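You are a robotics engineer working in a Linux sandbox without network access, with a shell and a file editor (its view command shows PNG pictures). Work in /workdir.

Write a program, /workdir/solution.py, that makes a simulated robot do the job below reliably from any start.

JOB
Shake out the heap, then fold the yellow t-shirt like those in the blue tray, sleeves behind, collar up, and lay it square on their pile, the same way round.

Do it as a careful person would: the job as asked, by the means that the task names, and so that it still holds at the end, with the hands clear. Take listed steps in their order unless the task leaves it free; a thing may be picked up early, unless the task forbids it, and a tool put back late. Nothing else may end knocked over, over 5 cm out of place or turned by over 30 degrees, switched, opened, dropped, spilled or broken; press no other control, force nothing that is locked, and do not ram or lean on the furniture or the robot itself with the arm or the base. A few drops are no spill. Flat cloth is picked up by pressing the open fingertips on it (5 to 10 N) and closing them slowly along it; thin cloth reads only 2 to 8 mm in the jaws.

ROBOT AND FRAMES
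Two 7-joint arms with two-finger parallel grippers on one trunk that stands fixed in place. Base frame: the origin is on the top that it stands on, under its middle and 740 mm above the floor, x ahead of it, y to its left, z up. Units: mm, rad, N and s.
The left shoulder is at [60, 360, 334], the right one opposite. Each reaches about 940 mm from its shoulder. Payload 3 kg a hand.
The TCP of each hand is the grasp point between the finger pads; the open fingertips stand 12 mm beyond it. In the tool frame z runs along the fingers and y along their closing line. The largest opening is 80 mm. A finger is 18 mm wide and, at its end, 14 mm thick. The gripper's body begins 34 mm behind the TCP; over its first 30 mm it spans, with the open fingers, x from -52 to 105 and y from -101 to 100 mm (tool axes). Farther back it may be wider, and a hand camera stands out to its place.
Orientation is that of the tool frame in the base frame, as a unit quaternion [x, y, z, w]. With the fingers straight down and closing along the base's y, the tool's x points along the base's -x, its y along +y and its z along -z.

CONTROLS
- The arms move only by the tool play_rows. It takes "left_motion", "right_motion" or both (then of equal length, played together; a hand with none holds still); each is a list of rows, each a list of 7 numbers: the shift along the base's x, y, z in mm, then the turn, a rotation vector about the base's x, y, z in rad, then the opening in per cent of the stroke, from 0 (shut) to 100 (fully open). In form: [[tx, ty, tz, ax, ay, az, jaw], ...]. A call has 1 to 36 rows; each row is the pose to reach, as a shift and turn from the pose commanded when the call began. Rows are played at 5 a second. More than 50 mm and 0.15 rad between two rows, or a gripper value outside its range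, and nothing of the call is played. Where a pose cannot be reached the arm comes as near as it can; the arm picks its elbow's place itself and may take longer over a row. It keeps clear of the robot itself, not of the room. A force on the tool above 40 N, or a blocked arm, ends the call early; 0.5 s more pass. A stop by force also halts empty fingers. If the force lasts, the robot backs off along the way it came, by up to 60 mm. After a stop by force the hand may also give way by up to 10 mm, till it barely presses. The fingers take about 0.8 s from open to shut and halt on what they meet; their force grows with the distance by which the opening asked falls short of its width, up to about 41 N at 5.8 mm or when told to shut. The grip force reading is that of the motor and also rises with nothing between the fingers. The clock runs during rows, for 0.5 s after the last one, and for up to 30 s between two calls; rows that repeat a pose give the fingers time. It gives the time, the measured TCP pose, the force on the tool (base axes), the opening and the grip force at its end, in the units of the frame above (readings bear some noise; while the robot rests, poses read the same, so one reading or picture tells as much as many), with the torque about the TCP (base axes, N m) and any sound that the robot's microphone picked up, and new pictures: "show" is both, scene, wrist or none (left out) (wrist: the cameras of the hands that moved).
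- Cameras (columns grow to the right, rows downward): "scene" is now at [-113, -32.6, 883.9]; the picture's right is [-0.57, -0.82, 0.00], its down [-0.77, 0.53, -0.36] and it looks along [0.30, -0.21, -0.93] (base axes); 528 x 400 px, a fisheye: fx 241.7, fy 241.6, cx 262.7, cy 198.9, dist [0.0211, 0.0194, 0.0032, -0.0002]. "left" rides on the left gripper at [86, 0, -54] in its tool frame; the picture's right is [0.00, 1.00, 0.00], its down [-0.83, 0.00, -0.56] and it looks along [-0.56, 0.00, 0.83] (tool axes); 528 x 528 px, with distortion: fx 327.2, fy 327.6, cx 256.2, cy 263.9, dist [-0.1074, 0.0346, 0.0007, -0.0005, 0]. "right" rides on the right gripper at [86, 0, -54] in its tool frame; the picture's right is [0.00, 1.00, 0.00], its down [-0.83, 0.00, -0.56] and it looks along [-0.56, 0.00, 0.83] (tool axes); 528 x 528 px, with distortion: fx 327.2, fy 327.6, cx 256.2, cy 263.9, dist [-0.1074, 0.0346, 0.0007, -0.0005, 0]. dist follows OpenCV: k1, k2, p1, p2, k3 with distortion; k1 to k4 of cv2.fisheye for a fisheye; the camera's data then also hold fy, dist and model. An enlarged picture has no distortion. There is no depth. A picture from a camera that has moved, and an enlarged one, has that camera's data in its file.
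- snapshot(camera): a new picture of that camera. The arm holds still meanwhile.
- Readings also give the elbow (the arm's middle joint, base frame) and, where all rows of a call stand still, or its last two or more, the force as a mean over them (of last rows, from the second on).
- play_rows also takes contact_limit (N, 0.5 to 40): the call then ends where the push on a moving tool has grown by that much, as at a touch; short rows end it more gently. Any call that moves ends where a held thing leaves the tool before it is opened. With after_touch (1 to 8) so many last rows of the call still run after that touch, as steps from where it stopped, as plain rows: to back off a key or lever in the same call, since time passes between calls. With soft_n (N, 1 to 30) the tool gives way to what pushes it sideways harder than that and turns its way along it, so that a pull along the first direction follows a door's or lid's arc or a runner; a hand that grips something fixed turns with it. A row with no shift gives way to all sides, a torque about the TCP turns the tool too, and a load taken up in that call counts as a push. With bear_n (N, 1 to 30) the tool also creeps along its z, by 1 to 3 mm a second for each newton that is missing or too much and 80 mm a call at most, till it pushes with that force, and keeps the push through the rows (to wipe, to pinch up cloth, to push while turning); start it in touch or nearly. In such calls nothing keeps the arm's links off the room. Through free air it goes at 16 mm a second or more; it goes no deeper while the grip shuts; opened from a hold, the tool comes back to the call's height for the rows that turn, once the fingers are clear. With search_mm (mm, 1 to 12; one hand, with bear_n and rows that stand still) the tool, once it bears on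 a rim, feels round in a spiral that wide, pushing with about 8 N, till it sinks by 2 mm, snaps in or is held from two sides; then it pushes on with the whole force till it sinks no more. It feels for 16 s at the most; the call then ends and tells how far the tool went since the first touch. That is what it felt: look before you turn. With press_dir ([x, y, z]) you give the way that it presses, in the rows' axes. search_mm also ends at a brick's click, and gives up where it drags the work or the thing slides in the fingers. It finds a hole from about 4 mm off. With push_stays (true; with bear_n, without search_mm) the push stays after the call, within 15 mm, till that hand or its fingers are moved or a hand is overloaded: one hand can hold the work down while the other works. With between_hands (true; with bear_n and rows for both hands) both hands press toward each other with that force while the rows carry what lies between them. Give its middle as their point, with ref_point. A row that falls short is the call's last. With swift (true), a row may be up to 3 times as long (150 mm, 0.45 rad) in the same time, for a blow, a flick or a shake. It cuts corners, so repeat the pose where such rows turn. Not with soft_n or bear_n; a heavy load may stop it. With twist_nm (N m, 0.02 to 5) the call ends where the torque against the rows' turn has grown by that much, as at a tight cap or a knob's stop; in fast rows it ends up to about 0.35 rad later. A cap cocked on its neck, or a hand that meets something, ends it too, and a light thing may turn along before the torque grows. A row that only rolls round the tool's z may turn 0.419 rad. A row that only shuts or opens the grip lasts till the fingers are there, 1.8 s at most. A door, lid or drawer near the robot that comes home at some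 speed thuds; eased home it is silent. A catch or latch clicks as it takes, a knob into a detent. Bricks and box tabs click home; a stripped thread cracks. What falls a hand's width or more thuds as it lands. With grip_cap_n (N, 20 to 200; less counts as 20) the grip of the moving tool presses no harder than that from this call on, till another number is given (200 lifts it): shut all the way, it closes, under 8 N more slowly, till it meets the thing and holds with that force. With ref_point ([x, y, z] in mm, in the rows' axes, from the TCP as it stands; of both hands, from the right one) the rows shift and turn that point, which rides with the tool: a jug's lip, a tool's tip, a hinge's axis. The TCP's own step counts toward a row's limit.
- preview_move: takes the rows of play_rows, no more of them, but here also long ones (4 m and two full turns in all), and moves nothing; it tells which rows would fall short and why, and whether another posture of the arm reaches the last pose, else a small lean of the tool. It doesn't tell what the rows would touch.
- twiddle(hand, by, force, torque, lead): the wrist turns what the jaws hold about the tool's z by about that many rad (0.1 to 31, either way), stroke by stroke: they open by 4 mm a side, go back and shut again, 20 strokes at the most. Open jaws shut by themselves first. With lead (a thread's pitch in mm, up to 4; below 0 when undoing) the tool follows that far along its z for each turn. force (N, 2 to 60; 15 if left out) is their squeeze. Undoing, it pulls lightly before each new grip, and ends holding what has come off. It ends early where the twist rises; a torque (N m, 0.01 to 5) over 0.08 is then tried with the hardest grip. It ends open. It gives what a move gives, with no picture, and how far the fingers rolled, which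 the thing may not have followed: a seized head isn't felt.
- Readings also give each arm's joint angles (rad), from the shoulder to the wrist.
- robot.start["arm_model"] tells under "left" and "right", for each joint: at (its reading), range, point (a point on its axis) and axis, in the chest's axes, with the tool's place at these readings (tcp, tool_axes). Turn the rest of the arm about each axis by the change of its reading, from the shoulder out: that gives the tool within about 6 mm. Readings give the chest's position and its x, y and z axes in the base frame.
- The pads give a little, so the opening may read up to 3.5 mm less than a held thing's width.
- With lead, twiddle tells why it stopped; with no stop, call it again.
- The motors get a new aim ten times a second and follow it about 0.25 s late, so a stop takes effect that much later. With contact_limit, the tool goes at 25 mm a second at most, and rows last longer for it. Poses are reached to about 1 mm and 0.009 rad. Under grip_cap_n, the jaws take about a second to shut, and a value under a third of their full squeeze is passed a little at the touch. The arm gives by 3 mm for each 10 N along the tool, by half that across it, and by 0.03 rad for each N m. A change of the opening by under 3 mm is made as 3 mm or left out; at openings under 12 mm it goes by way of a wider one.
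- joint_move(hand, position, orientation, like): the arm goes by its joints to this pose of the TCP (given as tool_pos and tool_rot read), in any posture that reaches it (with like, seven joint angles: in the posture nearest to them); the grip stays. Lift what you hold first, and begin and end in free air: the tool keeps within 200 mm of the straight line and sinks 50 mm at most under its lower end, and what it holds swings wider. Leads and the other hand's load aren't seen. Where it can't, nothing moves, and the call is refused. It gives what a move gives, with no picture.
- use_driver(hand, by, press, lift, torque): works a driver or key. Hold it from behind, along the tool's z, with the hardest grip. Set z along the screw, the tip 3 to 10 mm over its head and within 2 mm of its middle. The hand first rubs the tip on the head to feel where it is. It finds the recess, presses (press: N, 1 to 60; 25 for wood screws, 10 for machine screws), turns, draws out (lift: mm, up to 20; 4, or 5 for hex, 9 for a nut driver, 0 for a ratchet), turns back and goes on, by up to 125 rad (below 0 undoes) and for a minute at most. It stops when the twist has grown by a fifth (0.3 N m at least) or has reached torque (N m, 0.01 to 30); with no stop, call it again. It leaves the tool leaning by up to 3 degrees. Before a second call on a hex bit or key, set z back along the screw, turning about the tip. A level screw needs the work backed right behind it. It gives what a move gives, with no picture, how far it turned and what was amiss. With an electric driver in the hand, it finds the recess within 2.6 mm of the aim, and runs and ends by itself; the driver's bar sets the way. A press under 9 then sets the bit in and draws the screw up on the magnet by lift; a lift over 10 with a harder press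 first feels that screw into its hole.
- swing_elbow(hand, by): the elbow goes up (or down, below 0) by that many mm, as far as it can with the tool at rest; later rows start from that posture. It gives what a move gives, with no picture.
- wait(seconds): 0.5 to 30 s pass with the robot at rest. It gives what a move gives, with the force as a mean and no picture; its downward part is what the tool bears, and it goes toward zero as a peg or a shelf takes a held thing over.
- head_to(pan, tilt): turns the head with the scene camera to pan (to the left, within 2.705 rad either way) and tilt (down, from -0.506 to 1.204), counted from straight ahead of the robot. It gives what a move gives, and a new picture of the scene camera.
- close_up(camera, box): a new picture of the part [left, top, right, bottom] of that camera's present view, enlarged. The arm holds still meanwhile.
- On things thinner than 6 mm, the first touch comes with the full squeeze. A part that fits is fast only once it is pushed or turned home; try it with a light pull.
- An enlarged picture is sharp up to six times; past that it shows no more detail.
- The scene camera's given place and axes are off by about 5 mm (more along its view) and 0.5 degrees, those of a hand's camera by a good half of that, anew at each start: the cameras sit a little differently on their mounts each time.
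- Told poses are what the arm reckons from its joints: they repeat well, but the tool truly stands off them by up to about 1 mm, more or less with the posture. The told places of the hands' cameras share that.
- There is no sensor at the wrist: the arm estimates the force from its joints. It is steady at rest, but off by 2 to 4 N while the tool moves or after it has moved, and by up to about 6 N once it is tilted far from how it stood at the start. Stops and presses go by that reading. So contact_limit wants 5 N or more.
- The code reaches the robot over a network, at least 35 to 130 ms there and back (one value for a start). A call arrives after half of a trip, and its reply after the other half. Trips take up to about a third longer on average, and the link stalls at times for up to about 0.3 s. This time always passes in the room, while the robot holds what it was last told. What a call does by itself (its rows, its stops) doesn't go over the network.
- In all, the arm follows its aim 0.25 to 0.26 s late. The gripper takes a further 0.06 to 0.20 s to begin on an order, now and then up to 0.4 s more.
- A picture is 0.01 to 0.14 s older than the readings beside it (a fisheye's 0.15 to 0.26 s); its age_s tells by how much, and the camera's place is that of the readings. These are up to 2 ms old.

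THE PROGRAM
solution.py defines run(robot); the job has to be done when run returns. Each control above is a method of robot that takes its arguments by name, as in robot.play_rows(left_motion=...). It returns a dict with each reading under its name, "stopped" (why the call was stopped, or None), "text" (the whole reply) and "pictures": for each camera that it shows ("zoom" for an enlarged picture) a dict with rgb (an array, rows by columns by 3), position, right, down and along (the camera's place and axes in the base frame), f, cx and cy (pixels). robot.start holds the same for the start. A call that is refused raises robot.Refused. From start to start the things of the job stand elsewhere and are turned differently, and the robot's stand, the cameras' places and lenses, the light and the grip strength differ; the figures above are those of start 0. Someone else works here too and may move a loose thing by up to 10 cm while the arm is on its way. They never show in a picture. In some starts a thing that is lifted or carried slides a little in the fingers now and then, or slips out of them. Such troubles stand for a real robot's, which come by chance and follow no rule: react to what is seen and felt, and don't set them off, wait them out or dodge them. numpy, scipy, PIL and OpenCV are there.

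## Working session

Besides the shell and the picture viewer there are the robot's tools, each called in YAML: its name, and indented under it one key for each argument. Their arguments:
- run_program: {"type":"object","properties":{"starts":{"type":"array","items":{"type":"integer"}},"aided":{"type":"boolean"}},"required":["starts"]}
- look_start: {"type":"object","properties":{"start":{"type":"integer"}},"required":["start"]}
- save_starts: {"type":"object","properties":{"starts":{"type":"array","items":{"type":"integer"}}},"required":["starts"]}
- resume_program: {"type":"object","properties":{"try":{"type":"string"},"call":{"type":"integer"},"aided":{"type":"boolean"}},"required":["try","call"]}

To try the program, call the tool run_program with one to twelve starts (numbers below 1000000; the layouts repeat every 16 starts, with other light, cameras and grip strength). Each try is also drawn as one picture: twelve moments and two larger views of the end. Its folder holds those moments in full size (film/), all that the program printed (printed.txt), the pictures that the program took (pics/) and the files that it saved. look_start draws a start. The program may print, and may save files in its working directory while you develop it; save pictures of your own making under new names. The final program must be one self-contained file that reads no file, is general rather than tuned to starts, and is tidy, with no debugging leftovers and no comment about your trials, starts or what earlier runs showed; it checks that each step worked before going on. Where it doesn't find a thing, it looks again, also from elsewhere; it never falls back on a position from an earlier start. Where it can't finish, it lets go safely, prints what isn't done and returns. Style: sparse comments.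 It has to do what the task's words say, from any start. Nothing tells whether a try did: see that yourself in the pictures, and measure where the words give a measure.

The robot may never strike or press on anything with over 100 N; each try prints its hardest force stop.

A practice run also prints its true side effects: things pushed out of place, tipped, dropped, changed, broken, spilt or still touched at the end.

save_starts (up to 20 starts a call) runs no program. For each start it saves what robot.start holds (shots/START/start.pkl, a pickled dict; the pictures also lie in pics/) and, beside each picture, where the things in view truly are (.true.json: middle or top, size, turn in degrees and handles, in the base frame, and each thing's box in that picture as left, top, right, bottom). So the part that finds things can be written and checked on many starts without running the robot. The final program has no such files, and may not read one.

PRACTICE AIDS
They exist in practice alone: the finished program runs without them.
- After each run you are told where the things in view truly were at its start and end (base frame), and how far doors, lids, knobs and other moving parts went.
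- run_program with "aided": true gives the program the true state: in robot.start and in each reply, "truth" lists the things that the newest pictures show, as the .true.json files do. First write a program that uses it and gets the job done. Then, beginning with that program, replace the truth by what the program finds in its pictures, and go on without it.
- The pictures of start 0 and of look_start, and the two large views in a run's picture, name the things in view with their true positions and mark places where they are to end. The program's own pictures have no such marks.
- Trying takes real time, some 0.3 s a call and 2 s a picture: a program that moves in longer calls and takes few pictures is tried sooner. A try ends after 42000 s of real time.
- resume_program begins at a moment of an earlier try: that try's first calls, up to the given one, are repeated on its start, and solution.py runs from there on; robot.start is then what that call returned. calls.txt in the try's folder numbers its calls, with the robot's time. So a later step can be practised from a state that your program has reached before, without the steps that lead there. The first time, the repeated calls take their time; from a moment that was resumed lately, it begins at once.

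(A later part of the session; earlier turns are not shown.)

```bash
cd /workdir; sed -n 1,520p src/c_job.py
```

```text
HANG = {hand: np.array([555.0, 70 * SIDE[hand], 740.0]) for hand in HANDS}
HOLD = np.array([540.0, 0.0, 505.0])
OPEN_AREA = 100000.0
MOTIF_AT = -160.0
SLIDES = (0, 30, 60, 90, 120)  # how far the strip may be drawn along before it is folded across
CORNER = 22.0  # a folded shirt is gripped this far in from its sides
TAKING, LAYING = ((-150, 0), (-50, 190)), ((125, 190), (-115, 60))  # where along it, and how high, the hands then work
SLIDING, PARKING, CRAMPED = 1000.0, 4000.0, 60000.0  # costs of extra moves, and of a top that is too small
P = dict(taut=12, in_sleeve=3, in_hem=0, cin=17, kv=8, xo=1, xw=42, xt=4, width=48, low=40)  #DEV


def lattice(first, turns, step):
    """That frame, followed by frames all over the top that are turned from it by these angles."""
    x, y, turn = (g.ravel() for g in np.meshgrid(np.arange(200.0, 720, step), np.arange(-400.0, 401, step), turns))
    return Frame(np.vstack([first.origin, np.c_[x, y]]), first.angle + np.r_[0, turn])


def two_hand_cost(poses):
    """The cost of some (point, point, height) in a row, whichever hand takes which point."""
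    return np.minimum(sum(pair_cost(a, b, z) for a, b, z in poses), sum(pair_cost(b, a, z) for a, b, z in poses))


def corner_cost(frame, side, stations):
    """The cost of holding a folded shirt by its corners, the left hand at that side of it."""
    return sum(pair_cost(frame.world(70 * side, v), frame.world(-70 * side, v), z) for v, z in stations)


def unlike_best(frames, cost, count):
    """The indices of the cheapest frames, leaving out those very like a cheaper one."""
    cost, best = cost.copy(), []
    for _ in range(count):
        best.append(np.argmin(cost))
        offsets = np.c_[frames.origin - frames.origin[best[-1]], 150 * (frames.along - frames.along[best[-1]])]
        cost[np.linalg.norm(offsets, axis=1) < 55] = np.inf
    return best


def rank_places(table, outline, half, drag, way, *later):
    """Places to lay the shirt down, the best first, as (cost, frame headed the way of the drag, side of the left hand).

    The outline, given in that frame with the left hand at +u, has to be on the free top. The drag goes away from
    the robot (way 1), towards it or either way. Later steps add their costs, each to the best places so far.
    """
    grids = np.meshgrid(np.arange(100.0, 720, 20), np.arange(-340.0, 341, 20), np.arange(-90.0, 91, 10), way or (1, -1))
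    x, y, angle, way = (g.ravel() for g in grids)
    frames, sides = Frame(np.c_[x, y], angle + 90 - 90 * way), -way[:, None]
    cost = 0.002 * np.sum((frames.world(0, -200) - [420, 0])**2, 1) + 0.12 * angle**2
    for u, v, weight in outline:
        points = frames.world(u * sides, v)
        clash = np.minimum(table.inside(points) + 15, table.from_pile(points) - 25)
        cost += weight * lack(table.room(points), 25) + 6 * min(weight, 1) * lack(clash, 0)
    for v, z in ((0, 0), (-drag, 200)):
        hands = [frames.world(u * sides, v) for u in (half, -half)]
        cost += pair_cost(*hands, z) + (z == 0) * sum(10 * lack(table.inside(place), 10) for place in hands)
    for step, count in zip(later, (6000, 300)):
        keep = np.argsort(cost)[:count]
        frames, sides, cost = frames[keep], sides[keep], cost[keep] + step(frames[keep], sides[keep])
    note("place", [(int(cost[k]), *frames.origin[k].astype(int).tolist(), int(wrap(frames.angle[k]))) for k in unlike_best(frames, cost, 2)])  #DEV
    return [(cost[k], frames[k], sides[k, 0]) for k in unlike_best(frames, cost, 10)]


def next_grip_cost(table, *pairs):
    """For rank_places: the cost of next pinching these pairs of points."""
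    def cost(frames, sides):
        points = [[frames.world(u * sides, v) for u, v in pair] for pair in pairs]
        return sum(two_hand_cost([(a, b, 0)]) + table.crowding(a) + table.crowding(b) for a, b in points)
    return cost


def side_fold_cost(table, shirts):
    """How awkward it is to fold both sides of shirts that lie so."""
    cost = 0
    for s in (1, -1):
        poses = [(shirts.world(s * u, -120), shirts.world(s * w, -400), 0) for u, w in ((215, 135), (-25, 55))]
        cost += 0.6 * two_hand_cost(poses) + sum(map(table.crowding, poses[0][:2]))
    return cost


def cross_fold_cost(table, shirts, slide):
    """How awkward it is to fold strips across, after drawing them along that far."""
    stations = ((-15, 30), (slide - 15, 0), (slide - 230, 150), (slide - 445, 50))
    crowding = sum(table.crowding(shirts.world(u, v)) for u in (-70, 70) for v in (slide - 15, slide - 445))
    return 3 * slide + crowding + np.minimum(*(corner_cost(shirts, side, stations) for side in (1, -1)))


def parcel_from(shirts, slide):
    return Frame(shirts.world(0, slide - 340), shirts.angle + 180)


def folding_places(table, half, held_at, way, docks=None):
    """Places to lay the shirt, held that far along it, so that it can be folded and, given the docks, stacked."""
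    by_hem = held_at < -SHIRT_LENGTH / 2
    depth = -held_at if by_hem else SHIRT_LENGTH + held_at
    outline = [(s * u, held_at - v if by_hem else v - held_at, weight) for s in (1, -1) for u, v, weight in
               ((60, 10, 3), (130, -40, 0.7), (195, -68, 0.5), (250, -105, 1.3), (205, -188, 1), (160, -250, 0.4),
                (160, -310, 0.4), (160, -370, 0.4), (170, -426, 2.8), (85, -426, 0.5), (0, -426, 0.5))]
    outline += [(s * 100, -depth - 35, 0.1) for s in (1, -1)]

    def shirts(frames):
        return Frame(frames.world(0, held_at if by_hem else -held_at), frames.angle + 180 * by_hem)

    def folding(frames, _):
        return side_fold_cost(table, shirts(frames)) + np.min([cross_fold_cost(table, shirts(frames), slide) for slide in SLIDES[::2]], 0)

    def stacking(frames, _):
        folds = np.array([cross_fold_cost(table, shirts(frames), slide) for slide in SLIDES[::2]])
        return np.min(folds + [docks.stacking_cost(parcel_from(shirts(frames), slide)) for slide in SLIDES[::2]], 0) - folds.min(0)

    return rank_places(table, outline, half, depth + 37, way, *[folding, stacking][:1 + bool(docks)]), depth


def rim_grips(tray, size, goal):
    """(cost, hand, frames on the way) for sliding the tray by its rim, at the corners where the pile leaves room."""
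    options = []
    for hand, side, (inward, ahead) in product(HANDS, (1, -1), ((24, 1.5), (1.5, 24))):
        grip = Frame(tray.world(side * (size[0] / 2 - inward), ahead - size[1] / 2), tray.angle + (180 if ahead > inward else -90 * side))
        way = [tray.carried(grip, tray.towards(goal, share)) for share in np.linspace(0, 1, 9)]
        spots, wrists = (np.array([f.world(0, lean) for f in way]) for lean in (0, 103))
        twist = np.array([f.angle for f in way]) - easy_yaw(hand, wrists)
        turns = 360 * np.round((twist.max(0) + twist.min(0)) / 720)
        cost = reach_cost(hand, wrists) + lack(radius(hand, spots), 300) + 3 * lack(-np.abs(twist - turns), -135)
        options.append((cost.max(0), hand, [Frame(f.origin, f.angle - turns) for f in way]))
    return options


def border(parcels):
    return np.array([parcels.world(u, v) for u, v in resample(np.array([(-95, -115), (95, -115), (95, 115), (-95, 115.0)]), 52)[0]])


def slide_cost(table, tray, size, goals):
    """How awkward it is to slide the tray to each of these places."""
    cost = np.min([cost for cost, _, _ in rim_grips(tray, size, goals)], 0) + 3 * lack(table.inside(goals.origin), 90)
    for pose in (tray.towards(goals, share) for share in np.linspace(0.125, 1, 8)):
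        cost += 5 * lack(np.maximum(table.inside(pose.origin), -tray.gap(pose.origin, size)), 20)
        cost += sum(5 * lack(pose.gap(foot, size), 125) for foot in SHOULDER.values()) + 5 * lack(pose.gap(POST, size), 90)
    return cost + SLIDING + np.linalg.norm(goals.origin - tray.origin, axis=1) + 6 * np.abs(goals.angle - tray.angle)


class Docks:
    """Places of the tray, its present one first, at which both hands reach over the pile."""

    def __init__(self, table, tray, size):
        self.tray, self.size = tray, size
        frames = lattice(tray, np.arange(-150, 151, 15), 30)
        kept = []
        for side in (1, -1):
            cost = corner_cost(frames, side, LAYING)
            near = np.r_[0, 1 + np.argsort((cost + 3 * lack(table.inside(frames.origin), 90))[1:])[:2000]]
            cost = cost[near] + np.r_[0, slide_cost(table, tray, size, frames[near[1:]])]
            kept += [(near[k], side, cost[k]) for k in np.r_[0, 1 + np.argsort(cost[1:])[:120]]]
        index, self.sides, self.costs = map(np.array, zip(*kept))
        self.frames, self.moved = frames[index], index > 0

    def costs_for(self, parcels):
        """For each dock and each folded shirt, how awkward it is to bring them together."""
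        docks, side = self.frames[:, None, None], self.sides[:, None]
        gap = np.min([self.tray.towards(docks, share).gap(border(parcels), self.size).min(1) for share in (0.5, 0.8, 1)], 0)
        hands = np.array([parcels.world(u, v) for u in (-70, 70) for v in (-130, -90)])
        taking = np.where(side > 0, *(corner_cost(parcels, s, TAKING) for s in (1, -1)))
        turn = wrap(parcels.angle + 90 + 90 * side) - wrap(self.frames.angle[:, None] + 90 + 90 * side)
        return (self.costs[:, None] + taking + 8 * np.abs(turn) + 1.5 * lack(docks.gap(hands, self.size).min(1), 100)
                + 8 * lack(gap, 30) * self.moved[:, None])

    def stacking_cost(self, parcels):
        """The cost of stacking folded shirts, from where they lie or by way of another place."""
        taking = np.minimum(*(corner_cost(parcels, side, TAKING) for side in (1, -1)))
        return np.minimum(self.costs_for(parcels).min(0), taking + self.costs.min() + 2 * PARKING)


def parking_places(table, docks, parcel):
    """Places at which the folded shirt could wait for the tray, with the whole cost of stacking it from there."""
    parks = lattice(parcel, np.arange(-90, 91, 15), 30)
    cost = PARKING + 2 * lack(table.room(border(parks)).min(0), 15) + lack(table.inside(parks.world(0, -150)), 15)
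    cost += 15 * np.abs(parks.angle - parcel.angle) + sum(table.crowding(parks.world(u, -115)) for u in (-70, 70))
    cost += np.min([corner_cost(parcel, s, TAKING) + corner_cost(parks, s, LAYING) for s in (1, -1)], 0)
    keep = np.argsort(cost + np.minimum(*(corner_cost(parks, s, TAKING) for s in (1, -1))))[:1000]
    parks, cost = parks[keep], cost[keep] + docks.costs_for(parks[keep]).min(0)
    return [(cost[k], parks[k]) for k in unlike_best(parks, cost, 4)]


def way_aside(table, tray, size):
    """Stages by which the tray leaves the middle of the top: out to the far edge, and along it up to the robot's foot."""
    outward, offset = table.edges[0]
    edge = Frame(tray.origin + (offset - 90 - tray.origin @ outward) * outward, tray.angle)
    stops = Frame(edge.origin - np.arange(0.0, 600, 5)[:, None] * table.seam.along, np.full(120, tray.angle))
    clear = np.min([stops.gap(foot, size) for foot in (POST, *SHOULDER.values())], 0) > 125
    goal = stops[np.cumprod(clear).sum() - 1]
    return [edge, edge.towards(goal, 0.65), goal]


def share_out(a, b):
    """Which hand takes which of two points."""
    return dict(zip(HANDS, (a, b) if pair_cost(a, b) <= pair_cost(b, a) else (b, a)))


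def crossing(rays):
    """The point nearest to several (start, direction) rays."""
    sums = [np.eye(3) - np.outer(along, along) for _, along in rays]
    return np.linalg.solve(sum(sums), sum(m @ start for m, (start, _) in zip(sums, rays)))


def ray_to(picture, point):
    start = np.asarray(picture["position"], float)
    return start, unit(point - start)


class Job:
    def __init__(self, robot):
        self.arms = Arms(robot)
        self.scene = self.table = self.pile = self.pile_size = self.eye = None
        self.tray = self.tray_size = self.home = None
        self.aside = []
        self.pile_top = 36.0
        self.shirt_at = self.frame = self.porthole = None
        self.stage, self.lays, self.relays, self.misses, self.shifts, self.stackings = "loose", [], 0, 0, 0, 0

    # Looking

    def waiting(self, hand):
        return at((520, 400 * SIDE[hand], 380), (-30 * SIDE[hand], 0, 0))

    def stand_by(self):
        self.arms.travel({hand: self.waiting(hand) for hand in HANDS})

    def get_set(self, choices):
        """Bring the empty hands to the start of the first (paths, ...) that they can follow from there, if any."""
        arms = self.arms
        for afresh in (False, True):
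            for choice in choices[:3] if afresh else choices:
                start = {hand: path[:1] for hand, path in choice[0].items()}
                if afresh:
                    self.stand_by()
                with suppress(Setback):
                    if arms.can_reach(start if afresh else choice[0]):
                        arms.move(start)
                        arms.untwist()
                        if arms.can_reach(choice[0]):
                            note("set", [c is choice for c in choices].index(True), "of", len(choices), afresh)  #DEV
                            return choice
        note("set NONE of", len(choices))  #DEV
        return None

    def look_down(self, centre, height, hands=HANDS, back=60.0):
        """A picture from a hand camera above a place, about that far nearer to the arm's foot."""
        choices = []
        for hand, facing, behind in product(hands, (1, -1), np.arange(-200.0, 360, 20)):
            yaw = azimuth(hand, centre) - 90 * (1 - facing) * SIDE[hand]
            turn = vec(yaw, min(22 - np.degrees(np.arctan2(behind, height)), 35), 0)
            place = vec(centre - behind * direction(yaw), height) - rotation(turn).apply([86, 0, -54])
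            strain = wrist_strain(hand, place, -facing * turn[1]) + max(330 - radius(hand, place), 0) - 3 * facing
            strain += 0.1 * abs(facing * behind - back) + 0.02 * abs(radius(hand, centre) - 480)
            choices.append((strain, hand, place, turn))
        _, hand, place, turn = min(choices, key=lambda c: c[0])
        self.arms.travel({hand: at(place, turn), OTHER[hand]: self.waiting(OTHER[hand])})
        return self.arms.picture(hand)

    def overview(self, attempt=0):
        """A picture of the whole top; later attempts take it with the head and the arms elsewhere."""
        aside = (400, 400, 140)[attempt % 3]
        self.arms.travel({h: at((520, aside * SIDE[h], 380), (-30 * SIDE[h], 0, 0)) for h in HANDS})
        self.scene = self.arms.call("head_to", pan=(0.0, 0.6, -0.6, 0.3)[attempt % 4], tilt=0.95)["pictures"]["scene"]
        return self.scene

    def survey(self):
        pile = self.seek_pile()
        height = self.motif_height(pile)
        note("top", height)  #DEV
        if height is None or not 10 < height < 150:
            raise Setback("the pile could not be measured")
        self.pile_top = height
        self.note_pile(self.pile_in(pile.view.picture, pile.centre) or pile)
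        self.tray, self.tray_size = find_tray(pile, self.pile.angle)
        if np.any(self.tray_size < self.pile_size + 20):
            raise Setback("the tray's rim was not made out")
        self.table = Table(View.level(self.overview(), (450, 0), (650, 950), z=0, res=4), self.pile)
        note("edges", [(int(heading(n)), int(o)) for n, o in self.table.edges]); keep("scene", self.scene)  #DEV
        self.home, self.shirt_at = self.tray, self.spot_shirt(self.scene)
        if self.table.edges and min(folding_places(self.table, 135, -70, way)[0][0][0] for way in (1, -1)) > CRAMPED:
            self.table.annex = (self.tray_size[1] / 2 + 110, SEAM + self.tray_size[0] / 2 + 10)
            self.aside = way_aside(self.table, self.tray, self.tray_size)
            note("ASIDE", [f.origin.round() for f in self.aside])  #DEV

    def pile_in(self, picture, centre):
        keep("pile", picture)  #DEV
        piles = find_piles(View.level(picture, centre, (320, 320), self.pile_top - 12, 1.5))
        return piles[0] if piles else None

    def see_pile(self, centre):
        """What lies in the tray, seen whole from above it; None where it is not there."""
        self.eye = min(HANDS, key=lambda h: radius(h, centre))
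        for _ in range(3):
            pile = self.pile_in(self.look_down(centre, 430, [self.eye], 0), centre)
            if pile is None or pile.whole and np.linalg.norm(pile.centre - centre) < 45:
                break
            centre = pile.centre
        return pile

    def seek_pile(self):
        """What lies in the tray, looked for where it last was and then all over the top."""
        pile = self.tray and self.see_pile(self.tray.origin)
        for attempt in range(self.misses, self.misses + 6):
            if not pile:
                piles = find_piles(View.level(self.overview(attempt), (450, 0), (650, 1000), z=24, res=4))
                pile = piles and self.see_pile(piles[0].centre)
        if not pile:
            raise Setback("the tray with the pile was not found")
        return pile

    def motif_height(self, pile):
        """The height of the motif on a pile just seen, from a second view a step aside."""
        arms, hand = self.arms, self.eye
        aside = left_of(direction(arms.aim[hand][3]))
        arms.move({hand: [at(arms.place(hand) - vec(150 * aside * np.sign(aside[1] * arms.place(hand)[1]), 0)), at()]}, BRISK)
        other = self.pile_in(arms.picture(hand), pile.centre)
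        if not (other and other.shows_motif and pile.shows_motif):
            return None
        rays = [ray_to(p.view.picture, vec(p.porthole(), p.view.origin[2])) for p in (pile, other)]
        point = crossing(rays)
        return point[2] if np.linalg.norm(np.cross(point - rays[0][0], rays[0][1])) < 3 else None

    def note_pile(self, blob):
        """The pile's frame, centred across on the motif of its top shirt."""
        frame, self.pile_size = collar_frame(blob)
        aside = frame.local(blob.lifted(blob.porthole(), self.pile_top))[0]
        self.place_pile(Frame(frame.world(np.clip(0.7 * aside, -8, 8), 0), frame.angle))
        note("pile", self.pile.origin.round(), round(wrap(self.pile.angle)), self.pile_size.round(), round(aside), truth_pile(self.pile))  #DEV

    def place_pile(self, pile):
        self.pile = pile
        if self.table:
            self.table.pile = pile

    def place_tray(self, tray):
        self.place_pile(self.tray.carried(self.pile, tray))
        self.tray = tray

    def follow_tray(self):
        """Look where the tray now stands, and give what lies in it."""
        pile = self.seek_pile()
        tray, size = find_tray(pile, self.tray.angle)
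        note("tray", tray.origin.round(), round(wrap(tray.angle)), size.round(), "moved", self.tray.local(tray.origin).round(), round(tray.angle - self.tray.angle, 1))  #DEV
        if np.all(np.abs(size - self.tray_size) < 18):
            self.place_tray(tray)
        return pile

    def loose_cloths(self, view):
        off_pile = self.table.from_pile(view.grid()) > 14
        return [b for b in view.cloths(6000, off_pile) if self.table.room(b.centre) > -130]

    def spot_shirt(self, scene):
        cloths = self.loose_cloths(View.level(scene, (450, 0), (650, 950), z=30, res=4))
        return cloths[0].centre if cloths else None

    def see_shirt(self, height=620.0, z=3.0):
        """The whole shirt as a hand camera sees it from above."""
        followed = False
        for attempt in range(6):
            if self.shirt_at is None:
                self.shirt_at = self.spot_shirt(self.overview(attempt))
            if self.shirt_at is None:
                continue
            view = View.level(self.look_down(self.shirt_at, height), self.shirt_at, (400, 400), z)
            if not followed and np.sum(np.abs(self.table.from_pile(view.points(view.blue)) - 110) < 45) > 120:
                note("TRAY MOVED?")  #DEV
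                self.follow_tray()
                followed = True
            cloths = self.loose_cloths(view)
            self.shirt_at = (cloths[0].outline.min(0) + cloths[0].outline.max(0)) / 2 if cloths else None
            if cloths and (cloths[0].whole or attempt > 1):
                keep("shirt", view.picture)  #DEV
                return cloths[0]
            height = max(height, 620.0)
        raise Setback("the shirt was not found")

    def snagged(self, hand):
        """Whether the hand's camera shows cloth on its open fingers."""
        x, y, z = self.arms.turn(hand).as_matrix().T
        view = View(self.arms.call("snapshot", camera=hand)["pictures"][hand], self.arms.place(hand) + 9 * x, [y, z], (-70, -22), (70, 8), 1.0)
        across, along = np.moveaxis(view.grid(), -1, 0)
        finger = np.abs(np.abs(across) - self.arms.gap(hand) / 2 - 5 - 0.55 * np.maximum(-along, 0)) < 3
        note("snag", hand, round(view.yellow[finger].mean(), 2)); keep("snag", view.picture)  #DEV
        return view.yellow[finger].mean() > 0.12

    # Gripping

    def pinch(self, pinch):
        """Take the cloth and tell where; a hand that comes up empty tries again farther in."""
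        arms, grips, empty = self.arms, {}, list(pinch.grips)
        idle = {h: [self.waiting(h)] for h in HANDS if h not in empty}
        for attempt in range(3):
            trial = pinch.again(attempt)
            arms.move({**idle, **{h: trial.approach[h] for h in empty}})
            with suppress(ForceStop):
                arms.move({h: trial.sweep[h] for h in empty}, EASY, bear_n=6, press_dir=[0, 0, -1])
            for _ in range(3):
                with suppress(ForceStop):
                    arms.move({h: [at(arms.place(h) + 2 * UP, jaw=0), at(arms.place(h) + 7 * UP, rows=2)] for h in empty}, EASY)
                    break
            grips.update({h: trial.grips[h] for h in empty})
            empty = [h for h in grips if not arms.holds(h)]
            note("gaps", [arms.gap(h) for h in grips])  #DEV
            if not empty:
                return grips
            note("MISSED", empty)  #DEV
            arms.move({h: [at(arms.place(h) + 25 * UP)] for h in empty}, EASY)
        raise Setback("the cloth could not be pinched")

    def check_grip(self, *hands):
        for hand in hands:
            if not self.arms.holds(hand):
                raise Setback(f"the {hand} hand has no cloth")

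    def release(self, hands, opening, sweep=(0.0, 0.0)):
        paths = {}
        for hand in hands:
            place = self.arms.aim[hand][:3] + vec(sweep, 0)
            paths[hand] = [at(jaw=opening), at(place, rows=3)][:1 + np.any(sweep)] + [at(place + 25 * UP), at(place + 75 * UP)]
        self.arms.move(paths, EASY)

    def free_fingers(self):
        """Work off any cloth that stayed hooked on a finger."""
        arms = self.arms
        for attempt in range(4):
            hooked = [h for h in HANDS if self.snagged(h)]
            if not hooked:
                return
            note("SNAGGED", hooked)  #DEV
            aside = 45 * direction(100.0 * attempt)
            arms.move({h: [at(vec(arms.place(h)[:2], 45), jaw=8), at(jaw=76, rows=3), at(vec(arms.place(h)[:2] + aside, 150), jaw=20),
                           at(vec(arms.place(h)[:2] - aside, 110)), at(vec(arms.place(h)[:2], 170), jaw=44), at()] for h in hooked}, BRISK)

    def free_yaws(self, hand, place, yaws):
        """Those yaws, each in its usable turn and the best first, that keep the hand off the robot's feet."""
        middle = easy_yaw(hand, place)
        yaws = middle + wrap(np.asarray(yaws, float) - middle)
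        body = balls(np.array([vec(place, 0, yaw, 0, 0) for yaw in yaws]))[:, :5, :2]
        gaps = np.minimum(radius(hand, body) - 190, np.linalg.norm(body - POST, axis=-1) - 125).min(1)
        off = np.abs(yaws - middle)
        cost = 0.2 * off + 4 * np.maximum(off - 135, 0) + 2 * np.maximum(-gaps, 0)
        return yaws[np.argsort(cost)]

    # Shaking out

    def take_up(self, blob, attempt):
        """Take the heap by its top, or a flatter tangle by a corner; gives the hand that holds it."""
        arms = self.arms
        if blob.area < 36000 and attempt == 0:
            hand = self.top_grip(vec(blob.centre, 62), 48)
            arms.move({hand: [at(vec(blob.centre, 62)), at(jaw=0)]}, EASY)
            self.check_grip(hand)
            return hand
        merit = np.linalg.norm(blob.outline - blob.centre, axis=1) - np.sqrt([reach_cost(h, blob.outline) for h in HANDS])
        merit -= 3 * np.maximum(30 - self.table.room(blob.outline), 0) + np.maximum(115 - self.table.from_pile(blob.outline), 0)
        choices = []
        for _ in range(6):
            arm, k = np.unravel_index(np.argmax(merit), merit.shape)
            hand, corner = HANDS[arm], blob.outline[k]
            merit[arm, np.linalg.norm(blob.outline - corner, axis=1) < 70] = -np.inf
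            outward = unit(corner - blob.centre)
            yaw = self.free_yaws(hand, corner, heading(outward) + np.array([90, -90]))[0]
            pinch = Pinch(self.table, {hand: corner}, outward, {hand: yaw}, 40, 0, 4, 9)
            choices.append(({**pinch.then(), OTHER[hand]: [self.waiting(OTHER[hand])]}, pinch))
        choice = self.get_set(choices[attempt % 3 // 2:])
        if choice is None:
            return self.press_up(vec(blob.spot_near(self.table.roomiest("left"), 30), 45), 45)
        return next(iter(self.pinch(choice[1])))

    def top_grip(self, place, opening):
        """Bring the handier hand, opened, over a place."""
        hand = min(HANDS, key=lambda h: reach_cost(h, place[:2]) + abs(radius(h, place) - 480))
        turns = [leaning(hand, place, yaw, place[2] < 50) for yaw in self.free_yaws(hand, place[:2], np.arange(0, 360, 30))[:4]]
        idle = {OTHER[hand]: [self.waiting(OTHER[hand])]}
        if not self.get_set([({hand: [at(place + 90 * UP, turn, opening), at(place)], **idle},) for turn in turns]):
            raise Setback("the shirt is out of reach")
        return hand

    def press_up(self, place, depth):
        """Feel down from a place for cloth that has no edge to take it by, and pinch it up."""
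        arms, hand = self.arms, self.top_grip(place, 50)
        arms.move({hand: [at(place)]}, EASY)
        with suppress(ForceStop):
            arms.move({hand: [at(place - depth * UP)]}, SLOW, contact_limit=5)
        with suppress(ForceStop):
            arms.move({hand: [at(rows=3), at(jaw=8, rows=6)]}, EASY, bear_n=6, press_dir=[0, 0, -1])
        arms.move({hand: [at(arms.place(hand) + 2 * UP, jaw=0), at(arms.place(hand) + 10 * UP, rows=2)]}, EASY)
        self.check_grip(hand)
        return hand

    def hang_up(self, holder, first=()):
        catcher = OTHER[holder]
        side = SIDE[catcher]
        ready = at(HANG[holder] + [115, 245 * side, -400], (-115 * side, -80, 0), 80)
        self.arms.move({holder: [*first, at(HANG[holder], (45 * side, -40, 0)), at()],
                        catcher: [*[self.waiting(catcher) for _ in first], ready]}, 90.0)
        self.check_grip(holder)

    def sight_tip(self, catcher, near):
        """A ray to the cloth just above the lowest tip of the hanging shirt."""
        picture = self.arms.picture(catcher)
        sideways = left_of(unit(near[:2] - np.asarray(picture["position"])[:2]))
        view = View.upright(picture, near, sideways, 200, 120, 620)
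        cloths = [b for b in view.cloths(1500) if abs(b.centre[0]) < 130]
        if not cloths:
            raise Setback("the hanging shirt was not seen")
        points = cloths[0].points
        tip = points[np.argmin(points[:, 1])]
        band = points[(np.abs(points[:, 1] - tip[1] - 24) < 5) & (np.abs(points[:, 0] - tip[0]) < 45)]
        spot = view.origin + vec(band[:, 0].mean() if len(band) else tip[0], tip[1] + 24) @ view.axes
        return ray_to(picture, spot), spot

    def catch_tip(self, holder):
        """The free hand takes the lowest tip of the hanging shirt; gives the distance between the grips."""
        arms, catcher = self.arms, OTHER[holder]
        side, hang = SIDE[catcher], HANG[holder]
        for attempt in range(3):
            if attempt:
                arms.move({catcher: [at(arms.place(catcher) + [0, 150 * side, 0], jaw=80)]})
                self.hang_up(holder)
```

```bash
cd /workdir; sed -n 520,1006p src/c_job.py
```

```text
                self.hang_up(holder)
            first, spot = self.sight_tip(catcher, hang)
            arms.move({catcher: [at((spot[0], hang[1] + 165 * side, spot[2] + 15), (-90 * side, -90, 0))]})
            second, spot = self.sight_tip(catcher, vec(spot[0], hang[1]))
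            tip = crossing([first, second])
            tip[:2] = hang[:2] + np.clip(tip[:2] - hang[:2], -90, 90)
            note("tip", tip.round()); peek(self, "hang")  #DEV
            turn = (-90 * side, -102, 0)
            arms.move({catcher: [at(tip + [0, 80 * side, 0], turn), at(tip - [0, 4 * side, 0], rows=3), at(jaw=0)]}, EASY)
            self.check_grip(holder)
            if arms.holds(catcher):
                return np.linalg.norm(arms.place(holder) - arms.place(catcher))
        raise Setback("the lowest tip was not caught")

    def hand_over(self, holder, length):
        catcher = OTHER[holder]
        self.arms.move({catcher: [at((575, 0.4 * length * SIDE[catcher], 520), (-70 * SIDE[catcher], -55, 0))],
                        holder: [at((575, 0.4 * length * SIDE[holder], 470), (-70 * SIDE[holder], -40, 0))]}, 90.0)
        self.check_grip(catcher)
        self.arms.move({holder: [at(jaw=80)]})
        self.hang_up(catcher)
        return catcher

    def shake_out(self, holder):
        """From corner to corner the shirt hangs open; laid down so, it shows a side or its hem."""
        self.stage, self.shirt_at, self.lays = "loose", None, []
        above = vec(self.arms.place(holder)[:2], 500)
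        self.hang_up(holder, [at(above, leaning(holder, above, self.arms.aim[holder][3]))])
        length = self.catch_tip(holder)
        for _ in range(3):
            holder = self.hand_over(holder, length)
            length = self.catch_tip(holder)
            note("length", round(length))  #DEV
            if length > 400:
                break
        half = (length + P["taut"]) / 2
        self.hold_out(half, dict.fromkeys(HANDS, ()))
        s = SIDE[OTHER[holder]]
        outline = [(half, 0, 1), (-half, 0, 1), (0, -285, 2), (-138 * s, -305, 1), (205 * s, -126, 2), (-70 * s, -340, 0.3)]
        places = rank_places(self.table, outline, half, 340, None, next_grip_cost(self.table, ((-half * s, -10), (-110 * s, -280))))
        self.shirt_at = self.lay(places, half, 300).world(0, -150)

    def hold_out(self, half, first):
        """Hold the shirt stretched between the hands."""
        self.arms.move({h: [*first[h], at(HOLD + [0, half * SIDE[h], 0], (-90 * SIDE[h], -10, 0)), at()]
                        for h in HANDS}, BRISK)
        self.check_grip(*HANDS)

    def shake(self, along):
        places = {h: self.arms.aim[h][:3] for h in HANDS}
        strokes = ((45, 45), (-40, -15), (45, 45), (-40, -15), (0, 0), (0, 0))
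        self.arms.move({h: [at(places[h] + vec(ahead * along, up)) for ahead, up in strokes] for h in HANDS}, 140.0)
        self.check_grip(*HANDS)
        peek(self, "held")  #DEV

    def lay(self, places, half, depth):
        """Shake the hanging shirt and draw it onto the table so that it trails flat behind the hands."""
        choices = []
        for _, frame, side in places:
            ends = {h: frame.world(half * side * SIDE[h], 0) for h in HANDS}
            yaws, paths = back_to_back(ends), {h: [] for h in HANDS}
            for hand, (behind, z) in product(HANDS, ((depth + 20, depth + 90), (depth + 40, depth + 35), (depth - 40, depth - 35), (0, 24))):
                place = vec(ends[hand] - behind * frame.along, z)
                paths[hand].append(at(place, leaning(hand, place, yaws[hand], z < 100, 2 * half)))
            choices.append((paths, frame))
        paths, frame = self.arms.pick(choices) or choices[0]
        self.arms.move({h: paths[h][:1] for h in HANDS}, BRISK)
        self.shake(frame.along)
        self.arms.move({h: paths[h][1:] for h in HANDS}, EASY)
        self.check_grip(*HANDS)
        self.release(HANDS, 44)
        self.free_fingers()
        return frame

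    def edge_grip(self, blob, part, points):
        """The way to pinch two points of one edge and lift them, as (paths, pinch, lift)."""
        outward = -left_of(unit(points[1] - points[0]))
        if part != "shoulders":
            points = [blob.edge_from(blob.spot_near(corner, 16), outward) for corner in points]
        edges = share_out(*points)
        yaws = back_to_back(edges)
        outward = direction(yaws["left"] + 90) * np.sign(direction(yaws["left"] + 90) @ outward)
        pinch = Pinch(self.table, edges, outward, yaws, thickness=4 if blob.area > OPEN_AREA else 8)
        above = {h: vec(grip - 60 * outward, 230) for h, grip in pinch.grips.items()}
        lift = {h: [at(place, leaning(h, place, yaws[h]))] for h, place in above.items()}
        return pinch.then(lift), pinch, lift

    def spread(self, half, held_at):
        """Lay the shirt face down where it can be folded; held_at is the place of the grips along the shirt."""
        chest = HOLD[2] - TIP - abs(MOTIF_AT - held_at)
        picture = self.arms.enlarged(self.scene, vec(HOLD[:2], chest), 200)
        view = View.upright(picture, HOLD, (0, 1), 80, chest - 80, chest + 80)
        facing = np.sum(view.red | view.navy) * view.res**2 > 300
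        note("face", int(np.sum(view.red | view.navy) * 4)); _save("face", picture["rgb"][:, :, ::-1])  #DEV
        places, depth = folding_places(self.table, half, held_at, -1 if facing else 1, self.docks())
        self.shirt_at = self.lay(places, half, depth).world(0, SHIRT_LENGTH / 2 - depth)

    def lay_by(self, part, pinch, lift):
        """Held by its shoulders or hem the shirt trails flat; held by a side, it comes to show one of them."""
        self.shirt_at = None
        grips = self.pinch(pinch)
        half = np.linalg.norm(grips["left"] - grips["right"]) / 2 + 3
        self.hold_out(half, lift)
        if part != "side":
            return self.spread(half, -70 if part == "shoulders" else 28 - SHIRT_LENGTH)
        outline = [(s * (half + u), v, weight) for s in (1, -1) for u, v, weight in ((20, 20, 2), (60, -150, 1), (30, -310, 2), (0, -420, 0.3))]
        ends = next_grip_cost(self.table, *(((s * half, -10), (s * half, -290)) for s in (1, -1)))
        self.shirt_at = self.lay(rank_places(self.table, outline, half, 440, None, ends), half, 410).world(0, -200)

    def open_up(self, blob):
        """Take the step that brings a loose shirt nearer to lying flat; once it does, begin to fold it."""
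        edges = straight_edges(blob) if blob.area > 42000 else []
        fit = ShirtFit.whole(blob, edges) if blob.area > OPEN_AREA else None
        yoke = ShirtFit.yoke(blob)
        note("shirt area", int(blob.area), blob.shows_motif, fit and "match %.2f short %.0f sleeves %.0f" % (fit.match, fit.shortfalls.max(), fit.sleeves), "yoke %.2f/%.2f" % (yoke.match, yoke.yoke_match), ["%.1f/%d" % (c, np.linalg.norm(a - b)) for c, a, b in edges[:2]]); draw("state", blob, fit)  #DEV
        last = self.lays[-1] if self.lays else None
        if fit and last in ("hem", "shoulders") and not blob.shows_motif and self.misses < 2:
            ease = min(self.relays, 4)
            flat = fit.shortfalls.max() < 13 + 2 * ease and fit.sleeves > 180 - 4 * ease
            if flat and self.arms.pick(self.side_folds(fit, -1)) and self.fold_side(fit, 1):
                return
            self.relays += 1
        grips = [(2 + cost, "hem", a, b) if cost < (4.5 if fit else 2.0) else (4 + cost, "side", a, b) for cost, a, b in edges]
        if yoke.match > 0.6 and yoke.yoke_match > 0.7:
            grips.append((0, "shoulders", yoke.edge_near(145, -45), yoke.edge_near(-145, -45)))
        grips = [(cost + self.awkwardness(a, b) + (part == last) * (4 if part == "side" else 12), part, a, b) for cost, part, a, b in grips]
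        grips = sorted((g for g in grips if g[0] < 22), key=lambda g: g[0])[max(self.misses - 1, 0):]
        note("grips", ["%s %.1f" % (g[1], g[0]) for g in grips[:4]])  #DEV
        choice = len(self.lays) < 8 and self.get_set([(*self.edge_grip(blob, part, ends), part) for _, part, *ends in grips[:4]])
        if not choice:
            self.shirt_at = None
            return self.shake_out(self.take_up(blob, self.misses + len(self.lays)))
        _, pinch, lift, part = choice
        draw("edge", blob, None, pinch.grips.values())  #DEV
        self.lay_by(part, pinch, lift)
        self.lays.append(part)
        note("laid", part)  #DEV

    def awkwardness(self, a, b):
        points = np.array([a, b])
        crowding = np.maximum(90 - self.table.from_pile(points), 0) / 20 + np.maximum(-self.table.room(points), 0) / 10
        return two_hand_cost([(a, b, 0)]) / 2500 + crowding.sum()

    # Folding

    def folds(self, points, outward, creases, heights, slides, **grip):
        """Ways to fold two edge points over creases that lie that far along outward, ending at those heights.

        The cloth may first be drawn outward by one of the slides, which come with their costs.
        """
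        points, apart = np.array(points), left_of(outward) @ (points[0] - points[1])
        mirrored = points - 2 * (points @ outward - creases)[:, None] * outward

        def arcs(grips, share, yaws, slide):
            paths = {hand: [] for hand in HANDS}
            for hand, k in zip(HANDS, share):
                arm = max(grips[hand] @ outward - creases[k], 15)
                hinge = grips[hand] - (grips[hand] @ outward - creases[k] - slide) * outward
                top = max(0.65 * arm, 26) + TIP + 4
                arc = [(0.75 * arm, 0.7 * top + 5), (0, top), (-0.75 * arm, max(0.7 * top + 5, heights[k] + 3)), (-arm, heights[k])]
                for along, z in [(arm - 3, 45)] * (slide > 0) + arc:
                    place = vec(hinge + along * outward, z)
                    paths[hand].append(at(place, leaning(hand, place, yaws[hand], along > 0 or z < 50, abs(apart)), rows=2))
            return paths

        def effort(choice):
            share, slide = choice
            return slides[slide] + sum(pair_cost(*p[share]) for p in (points, mirrored + slide * outward))

        choices = []
        for share, slide in sorted(product(([0, 1], [1, 0]), slides), key=effort)[:6]:
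            yaws = back_to_back({"left": (share[1] - share[0]) * apart * left_of(outward), "right": np.zeros(2)})
            pinch = Pinch(self.table, dict(zip(HANDS, points[share])), outward, yaws, **grip)
            arc = partial(arcs, share=share, yaws=yaws, slide=slide)
            paths = pinch.then(arc(pinch.grips))
            away = {hand: [at(path[-1][:3] + vec(-25 * outward, z)) for z in (0, 75)] for hand, path in paths.items()}
            choices.append((joined(paths, away), pinch, arc, slide))
        note("effort", int(min(map(effort, product(([0, 1], [1, 0]), slides)))), "slide", choices[0][3])  #DEV
        return choices

    def turn_over(self, fold, outward, stage):
        _, pinch, arc, _ = fold
        grips = self.pinch(pinch)
        self.stage = stage
        self.arms.move(arc(grips), EASY)
        self.check_grip(*HANDS)
        self.release(HANDS, 40, -25 * outward)

    def side_folds(self, fit, side):
        frame, blob = fit.frame, fit.blob
        outward = side * frame.across
        points = [blob.edge_from(blob.spot_near(frame.world(side * u, v), 17), outward) for u, v in ((420, -85), (260, -520))]
        draw("side", blob, fit, points) if side < 0 else 0  #DEV
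        crease = frame.origin @ outward + self.pile_size[0] / 2
        return self.folds(points, outward, [crease - P["in_sleeve"], crease - P["in_hem"]], [23 if side > 0 else 28, 22], {0: 0})

    def fold_side(self, fit, side):
        """Fold one side with its sleeve over the back, if the hands reach."""
        fold = self.get_set(self.side_folds(fit, side))
        if fold:
            self.frame, self.shirt_at = fit.frame, fit.frame.world(0, -SHIRT_LENGTH / 2)
            self.turn_over(fold, side * fit.frame.across, "half" if side > 0 else "strip")
        return bool(fold)

    def fold_second_side(self, blob):
        fit = ShirtFit(blob, [self.frame])
        u, v = fit.outline.T
        folded = u[(blob.normals @ fit.frame.across > 0.7) & (u > 0)] - self.pile_size[0] / 2
        intact = fit.shortfalls[SHIRT[:, 0] < 60].max()
        note("half", folded.min().round(), np.median(folded).round(), folded.max().round(), "intact", intact.round(), "v", v.min().round(), v.max().round(), fit.frame.origin.round() - self.frame.origin.round(), round(wrap(fit.frame.angle - self.frame.angle)))  #DEV
        if not len(folded) or np.median(folded) < -24 or folded.max() > 22 or intact > 28:
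            draw("badhalf", blob, fit)  #DEV
            return False
        return self.fold_side(fit, -1)

    def fold_across(self, strip):
        """Fold the collar end over onto the hem end."""
        width, length = self.pile_size
        frame, size = strip.box(self.frame.angle)
        points = [strip.edge_from(frame.world(s * (width / 2 - 24), 0), frame.along) for s in (-1, 1)]
        note("strip", size.round(), round(strip.area / size.prod(), 2)); profile(strip, self.frame); draw("strip", strip, marks=points)  #DEV
        if abs(size[0] - width) > 24 or abs(size[1] - SHIRT_LENGTH) > 36 or strip.area < 0.82 * size.prod():
            return False
        crease = frame.world(0, size[1] / 2 - length - P["cin"]) @ frame.along
        shirt, docks = Frame(frame.world(0, size[1] / 2), frame.angle)[None], self.docks()
        slides = {s: (cross_fold_cost(self.table, shirt, s) + docks.stacking_cost(parcel_from(shirt, s)))[0] for s in SLIDES}
        fold = self.get_set(self.folds(points, frame.along, [crease] * 2, [32] * 2, slides, width=P["xw"], over=P["xo"], tilt=P["xt"], thickness=7))
        if not fold:
            return self.draw_strip(strip, frame)
        self.shifts = 0
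        self.turn_over(fold, frame.along, "parcel")
        self.shirt_at = parcel_from(shirt[0], fold[-1]).origin
        return True

    def draw_strip(self, strip, frame):
        """Draw the strip along by its hem, so that its collar end comes within reach."""
        edges = share_out(*(strip.edge_from(frame.world(u, 0), -frame.along) for u in (-70, 70)))
        pinch = Pinch(self.table, edges, -frame.along, back_to_back(edges), over=8, tilt=8, thickness=7)
        choices = []
        for distance in (110, 80, 50):
            ends = {h: vec(grip - distance * frame.along, 26) for h, grip in pinch.grips.items()}
            pull = {h: [at(vec(pinch.grips[h], 30)), at(end, leaning(h, end, back_to_back(edges)[h], True, pinch.apart))] for h, end in ends.items()}
            if min(self.table.room(end[:2]) for end in ends.values()) > 25:
                choices.append((pinch.then(pull), pull))
        choice = self.get_set(choices)
        if choice:
            self.pinch(pinch)
            self.arms.move(choice[1], 30.0)
            self.release(HANDS, 40, -25 * frame.along)
        return bool(choice)

    # Stacking

    def stack(self, blob):
        """Lay the folded shirt on the pile, or first make one of the moves that bring both within reach of both hands."""
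        if not blob.shows_motif:
            return False
        parcel, size = blob.box(blob.motif_heading())
        self.porthole = parcel.local(blob.porthole())
        note("parcel", size.round(), round(blob.area / size.prod(), 2), self.porthole.round(), "at", parcel.origin.round(), round(wrap(parcel.angle)), len(blob.motif) * 4); draw("parcel", blob)  #DEV
        if np.any(np.abs(size - self.pile_size + [0, 8]) > [24, 32]) or blob.area < 0.8 * size.prod() or abs(self.porthole[0]) > 20:
            return False
        self.hull_area = blob.hull() and blob.hull().area  #DEV
        docks = self.docks()
        costs = docks.costs_for(parcel[None])[:, 0]
        moves = [(costs[~docks.moved].min() - SLIDING * self.shifts**2, "lay", self.tray)]
        moves += [(costs[k], "slide", docks.frames[k]) for k in unlike_best(docks.frames, costs + 1e9 * ~docks.moved, 3)]
        moves += [(cost, "park", park) for cost, park in parking_places(self.table, docks, parcel)]
        moves = sorted(moves, key=lambda move: move[0])
        note("plans", [(int(c), m, *f.origin.astype(int).tolist(), int(wrap(f.angle))) for c, m, f in moves[:4]])  #DEV
        for _, move, place in (m for m in moves if m[0] < moves[0][0] + 12000):
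            on_pile = self.tray.carried(Frame(self.pile.world(0, -P["kv"]), self.pile.angle), place)
            goal, level = (place, 0) if move == "park" else (on_pile, self.pile_top + 5)
            choice = (self.arms.pick if move == "slide" else self.get_set)(self.carries(blob, parcel, size, goal, level))
            if not choice:
                continue
            note("move", move, place.origin.round(), round(wrap(place.angle)))  #DEV
            self.shifts += 1
            if move == "slide":
                self.slide_tray(place)
            else:
                self.carry(choice, goal, level)
                self.shirt_at = goal.origin
            return True
        raise Setback("the folded shirt cannot be brought to the pile")

    def docks(self):
        return Docks(self.table, self.tray, self.tray_size)

    def carries(self, blob, parcel, size, goal, level):
        """Ways to lift the folded shirt by the corners of its fold and to lay it down, collar end first, at that height."""
        depth = size[1] - P["width"] + 3
        high = self.pile_top + depth + 50

        def way(grips, yaws, turn):
            end = Frame(goal.origin, parcel.angle + turn)
            marks = [(parcel, 0.08 * depth, 0.4 * depth), (parcel, 0.25 * depth, depth + 20)]
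            for share in np.linspace(0, 1, 2 + int(abs(turn) / 20)):
                behind = 0.25 * depth + share * (0.75 * depth + 15)
                marks.append((Frame(parcel.towards(end, share).origin, parcel.angle + share * turn), behind, high))
            marks += [(end, depth - 15, level + depth + 5), (end, 0.45 * depth, level + 0.62 * depth + TIP), (end, 0, level + P["low"])]
            paths = {hand: [] for hand in HANDS}
            for hand, (frame, behind, z) in product(HANDS, marks):
                place = vec(frame.world(*parcel.local(grips[hand]) + [0, behind]), z)
                paths[hand].append(at(place, leaning(hand, place, yaws[hand] + frame.angle - parcel.angle, z < level + 100, size[0] - 2 * CORNER)))
            return paths

        choices = []
        for side in sorted((1, -1), key=lambda s: corner_cost(parcel, s, TAKING) + corner_cost(goal, s, LAYING)):
            edges = {h: blob.edge_from(parcel.world(side * SIDE[h] * (size[0] / 2 - CORNER), 0), -parcel.along) for h in HANDS}
            before, after = (wrap(f.angle + 90 + 90 * side) for f in (parcel, goal))
            yaws = {h: before - 90 * SIDE[h] for h in HANDS}
            pinch = Pinch(self.table, edges, -parcel.along, yaws, P["width"], 3, 18, 12)
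            if max(abs(before), abs(after)) < 115:
                carry = partial(way, yaws=yaws, turn=after - before)
                choices.append((pinch.then(carry(pinch.grips)), pinch, carry))
        return choices

    def carry(self, choice, goal, level):
        arms, (_, pinch, way) = self.arms, choice
        paths = way(self.pinch(pinch))
        for part, step in ((slice(2), 35.0), (slice(2, -3), EASY), (slice(-3, None), 30.0)):
            arms.move({h: paths[h][part] for h in HANDS}, step)
            self.check_grip(*HANDS)
            peek(self, "carry", point=(arms.place("left") + arms.place("right")) * [.5, .5, 0.3], half=200) if step > 35 or step < 35 else 0  #DEV
        if level:
            self.stage, self.stackings = "stacked", self.stackings + 1
        ends = {h: paths[h][-1][:3] - vec((P["width"] / 2 - 2) * goal.along, 0) for h in HANDS}
        arms.move({h: [at(end, jaw=P["width"] + 10, rows=5), at(), at(end + 35 * UP, rows=2)] for h, end in ends.items()}, EASY)
        if level:
            arms.move({h: [at(end + vec(4 * goal.along, 35), jaw=10, rows=3), at(end + vec(4 * goal.along, -6), rows=3)] for h, end in ends.items()}, EASY)
            with suppress(ForceStop):
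                arms.move({h: [at(rows=8)] for h in HANDS}, EASY, bear_n=6, press_dir=[0, 0, -1])
        arms.move({h: [at(end + 40 * UP, rows=2), at(hover(h, end, level + 140))] for h, end in ends.items()}, EASY)

    def slide_tray(self, goal):
        """Take the tray by its rim and slide it to another place, or as far towards it as one grip allows."""
        arms, choices = self.arms, []
        grips = sorted(rim_grips(self.tray, self.tray_size, goal), key=lambda option: option[0])
        for count, (cost, hand, way) in [*product((9, 7), grips[:3]), *product((5, 3), grips[:5])]:
            path = [at(vec(f.origin, drop_to_tips((0, 30, 0), 0) + 5), (f.angle, 30, 0)) for f in way[:count]]
            down = [at(path[0][:3] + 130 * UP, path[0][3:6], 20), at(path[0][:3] + 20 * UP)]
            choices.append(({hand: down + path, OTHER[hand]: [self.waiting(OTHER[hand])]}, hand, cost))
        choice = self.get_set(choices)
        if choice is None:
            raise Setback("the tray's rim is out of reach")
        paths, hand, cost = choice
        note("slide tray", hand, int(cost), paths[hand][2][:4].round(), paths[hand][-1][:4].round(), _S["pile"])  #DEV
        arms.move({hand: paths[hand][1:2]}, BRISK)
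        arms.move({hand: paths[hand][2:3]}, SLOW, contact_limit=12)
        arms.move({hand: [at(jaw=0), at()]}, EASY)
        note("rim", arms.gap(hand))  #DEV
        if not arms.holds(hand):
            raise Setback("the tray's rim was missed")
        grip = Frame(arms.aim[hand][:2], arms.aim[hand][3])
        try:
            arms.move({hand: paths[hand][3:]}, 25.0)
        finally:
            self.place_tray(grip.carried(self.tray, Frame(arms.aim[hand][:2], arms.aim[hand][3])))
        note("rim", arms.gap(hand)); peek(self, "tray", point=vec(goal.origin, 20), half=250)  #DEV
        arms.move({hand: [at(jaw=16), at(), at(paths[hand][-1][:3] + 40 * UP, rows=2), at(paths[hand][-1][:3] + 130 * UP)]}, EASY)

    def tray_at(self, goal, slack):
        return np.linalg.norm(self.tray.origin - goal.origin) < slack and abs(wrap(self.tray.angle - goal.angle)) < slack / 3

    def bring_tray(self, goal):
        """Slide the tray to a place, and see that it stands there."""
        for attempt in range(6):
            self.follow_tray()
            note("tray off", goal.local(self.tray.origin).round(), round(wrap(self.tray.angle - goal.angle), 1), _S["pile"])  #DEV
            if self.tray_at(goal, 14 + 4 * min(attempt + 2 * self.misses, 5)):
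                return
            self.slide_tray(goal)
        raise Setback("the tray could not be slid to its place")

    def make_room(self):
        """Have the tray stand where it leaves room for the open shirt; tells whether it had to be moved."""
        goal = self.aside[-1] if self.aside else self.home
        if self.tray_at(goal, 40):
            return False
        for stage in self.aside[:-1] if self.tray_at(self.home, 40) else ():
            self.slide_tray(stage)
        self.bring_tray(goal)
        return True

    def lies_square(self):
        """Whether the pile has grown by a shirt that lies within its edges, the same way round."""
        blob = self.follow_tray()
        height = self.motif_height(blob) if blob.shows_motif else self.pile_top
        note("final height", height, truth_final()); draw("final", blob, marks=[self.pile.world(u * 94, v * 114) for u in (1, -1) for v in (1, -1)])  #DEV
        if height is None and self.misses < 2:
            raise Setback("the pile could not be measured")
        if height is not None and not 8 < height - self.pile_top < 60:
            return False
        outline = self.pile.local(blob.lifted(blob.outline, self.pile_top + 25))
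        beyond = np.array([-outline.min(0), outline.max(0)]) - self.pile_size / 2
        off = self.pile.local(blob.lifted(blob.porthole(), self.pile_top + 35)) - self.porthole
        skew = wrap(blob.motif_heading() - self.pile.angle)
        note("FINAL beyond", beyond.round().tolist(), "off", off.round(), "skew", round(skew), "hull", blob.hull() and blob.hull().area, self.hull_area)  #DEV
        return np.all(np.abs(beyond) < 21) and np.all(np.abs(beyond.sum(0)) < 23) and np.all(np.abs(off) < 22) and abs(skew) < 11

    def check_stack(self):
        if not self.tray_at(self.home, 14):
            self.bring_tray(self.home)
        square = self.lies_square()
        self.shirt_at = self.spot_shirt(self.overview())
        peek(self, "final", point=vec(self.pile.origin, 40), half=170); note("square", square); square or final_hook(self)  #DEV
        if self.shirt_at is not None:
            self.stage, self.lays = "loose", ["fold"]
        else:
            self.stage = "done" if square else "askew"

    def take_off(self):
        """Take a shirt that lies askew off the pile, to begin again."""
        self.make_room()
        self.shake_out(self.press_up(vec(self.pile.origin, self.pile_top + 70), 62))

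    # The whole job

    def let_go(self):
        """Put down whatever is held, on the free top, and lift the hands clear."""
        arms = self.arms
        holding = [h for h in HANDS if arms.holds(h) and arms.place(h)[2] > 150]
        try:
            if holding:
                holder, other = holding[0], OTHER[holding[0]]
                arms.move({other: [at(jaw=80)]})
                arms.move({other: [self.waiting(other)]})
                spot = self.table.roomiest(holder)
                arms.move({holder: [at(vec(spot, 560), (-60 * SIDE[holder], -20, 0)), at(vec(spot, 110), (-60 * SIDE[holder], 0, 0))]}, BRISK)
        except Setback as why:
            print("Could not put the shirt down:", why)
        for step in (lambda h: at(arms.place(h) + 4 * UP, jaw=50), lambda h: at(vec(arms.place(h)[:2], max(arms.place(h)[2], 120)))):
            for hand in HANDS:
                with suppress(Setback):
                    arms.move({hand: [step(hand)]}, EASY)
        with suppress(Setback):
            self.stand_by()
        self.shirt_at = None

    def advance(self):
        """Look at the shirt and take the next step; one that is not as the last step should have left it is opened up again."""
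        if self.table is None:
            self.survey()
        if self.stage == "stacked":
            return self.check_stack()
        if self.stage == "askew":
            return self.take_off()
        if self.stage != "parcel":
            self.make_room()
        elif (pile := self.follow_tray()).shows_motif:
            self.note_pile(pile)
        blob = self.see_shirt(*{"parcel": (450, 12), "strip": (620, 6)}.get(self.stage, ()))
        step = {"half": self.fold_second_side, "strip": self.fold_across, "parcel": self.stack}.get(self.stage)
        if step and not (self.misses < 3 and step(blob)):
            note("REJECTED", self.stage); rejected_hook(self)  #DEV
            self.stage, self.lays, step = "loose", ["fold"], None
        if not step and not self.make_room():
            self.open_up(blob)

    def give_up(self):
        problem = "does not lie square" if self.stage in ("askew", "stacked") else "is not folded"
        print(f"Not done: the shirt {problem} on the pile.")
        try:
            if self.home and not self.tray_at(self.home, 14):
                self.bring_tray(self.home)
        except Setback as why:
            print("Not done: the tray is not back in its place;", why)
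        self.let_go()


def run(robot):
    job = Job(robot)
    for _ in range(50):
        try:
            job.advance()
            job.misses = 0
        except Setback as why:
            print("Trying again:", why)
            note("SETBACK", why); setback_hook(job)  #DEV
            job.misses += 1
            job.let_go()
        if job.stage == "done":
            return
        if job.misses > 7 or job.stage == "askew" and job.stackings > 3:
            break
    job.give_up()
```

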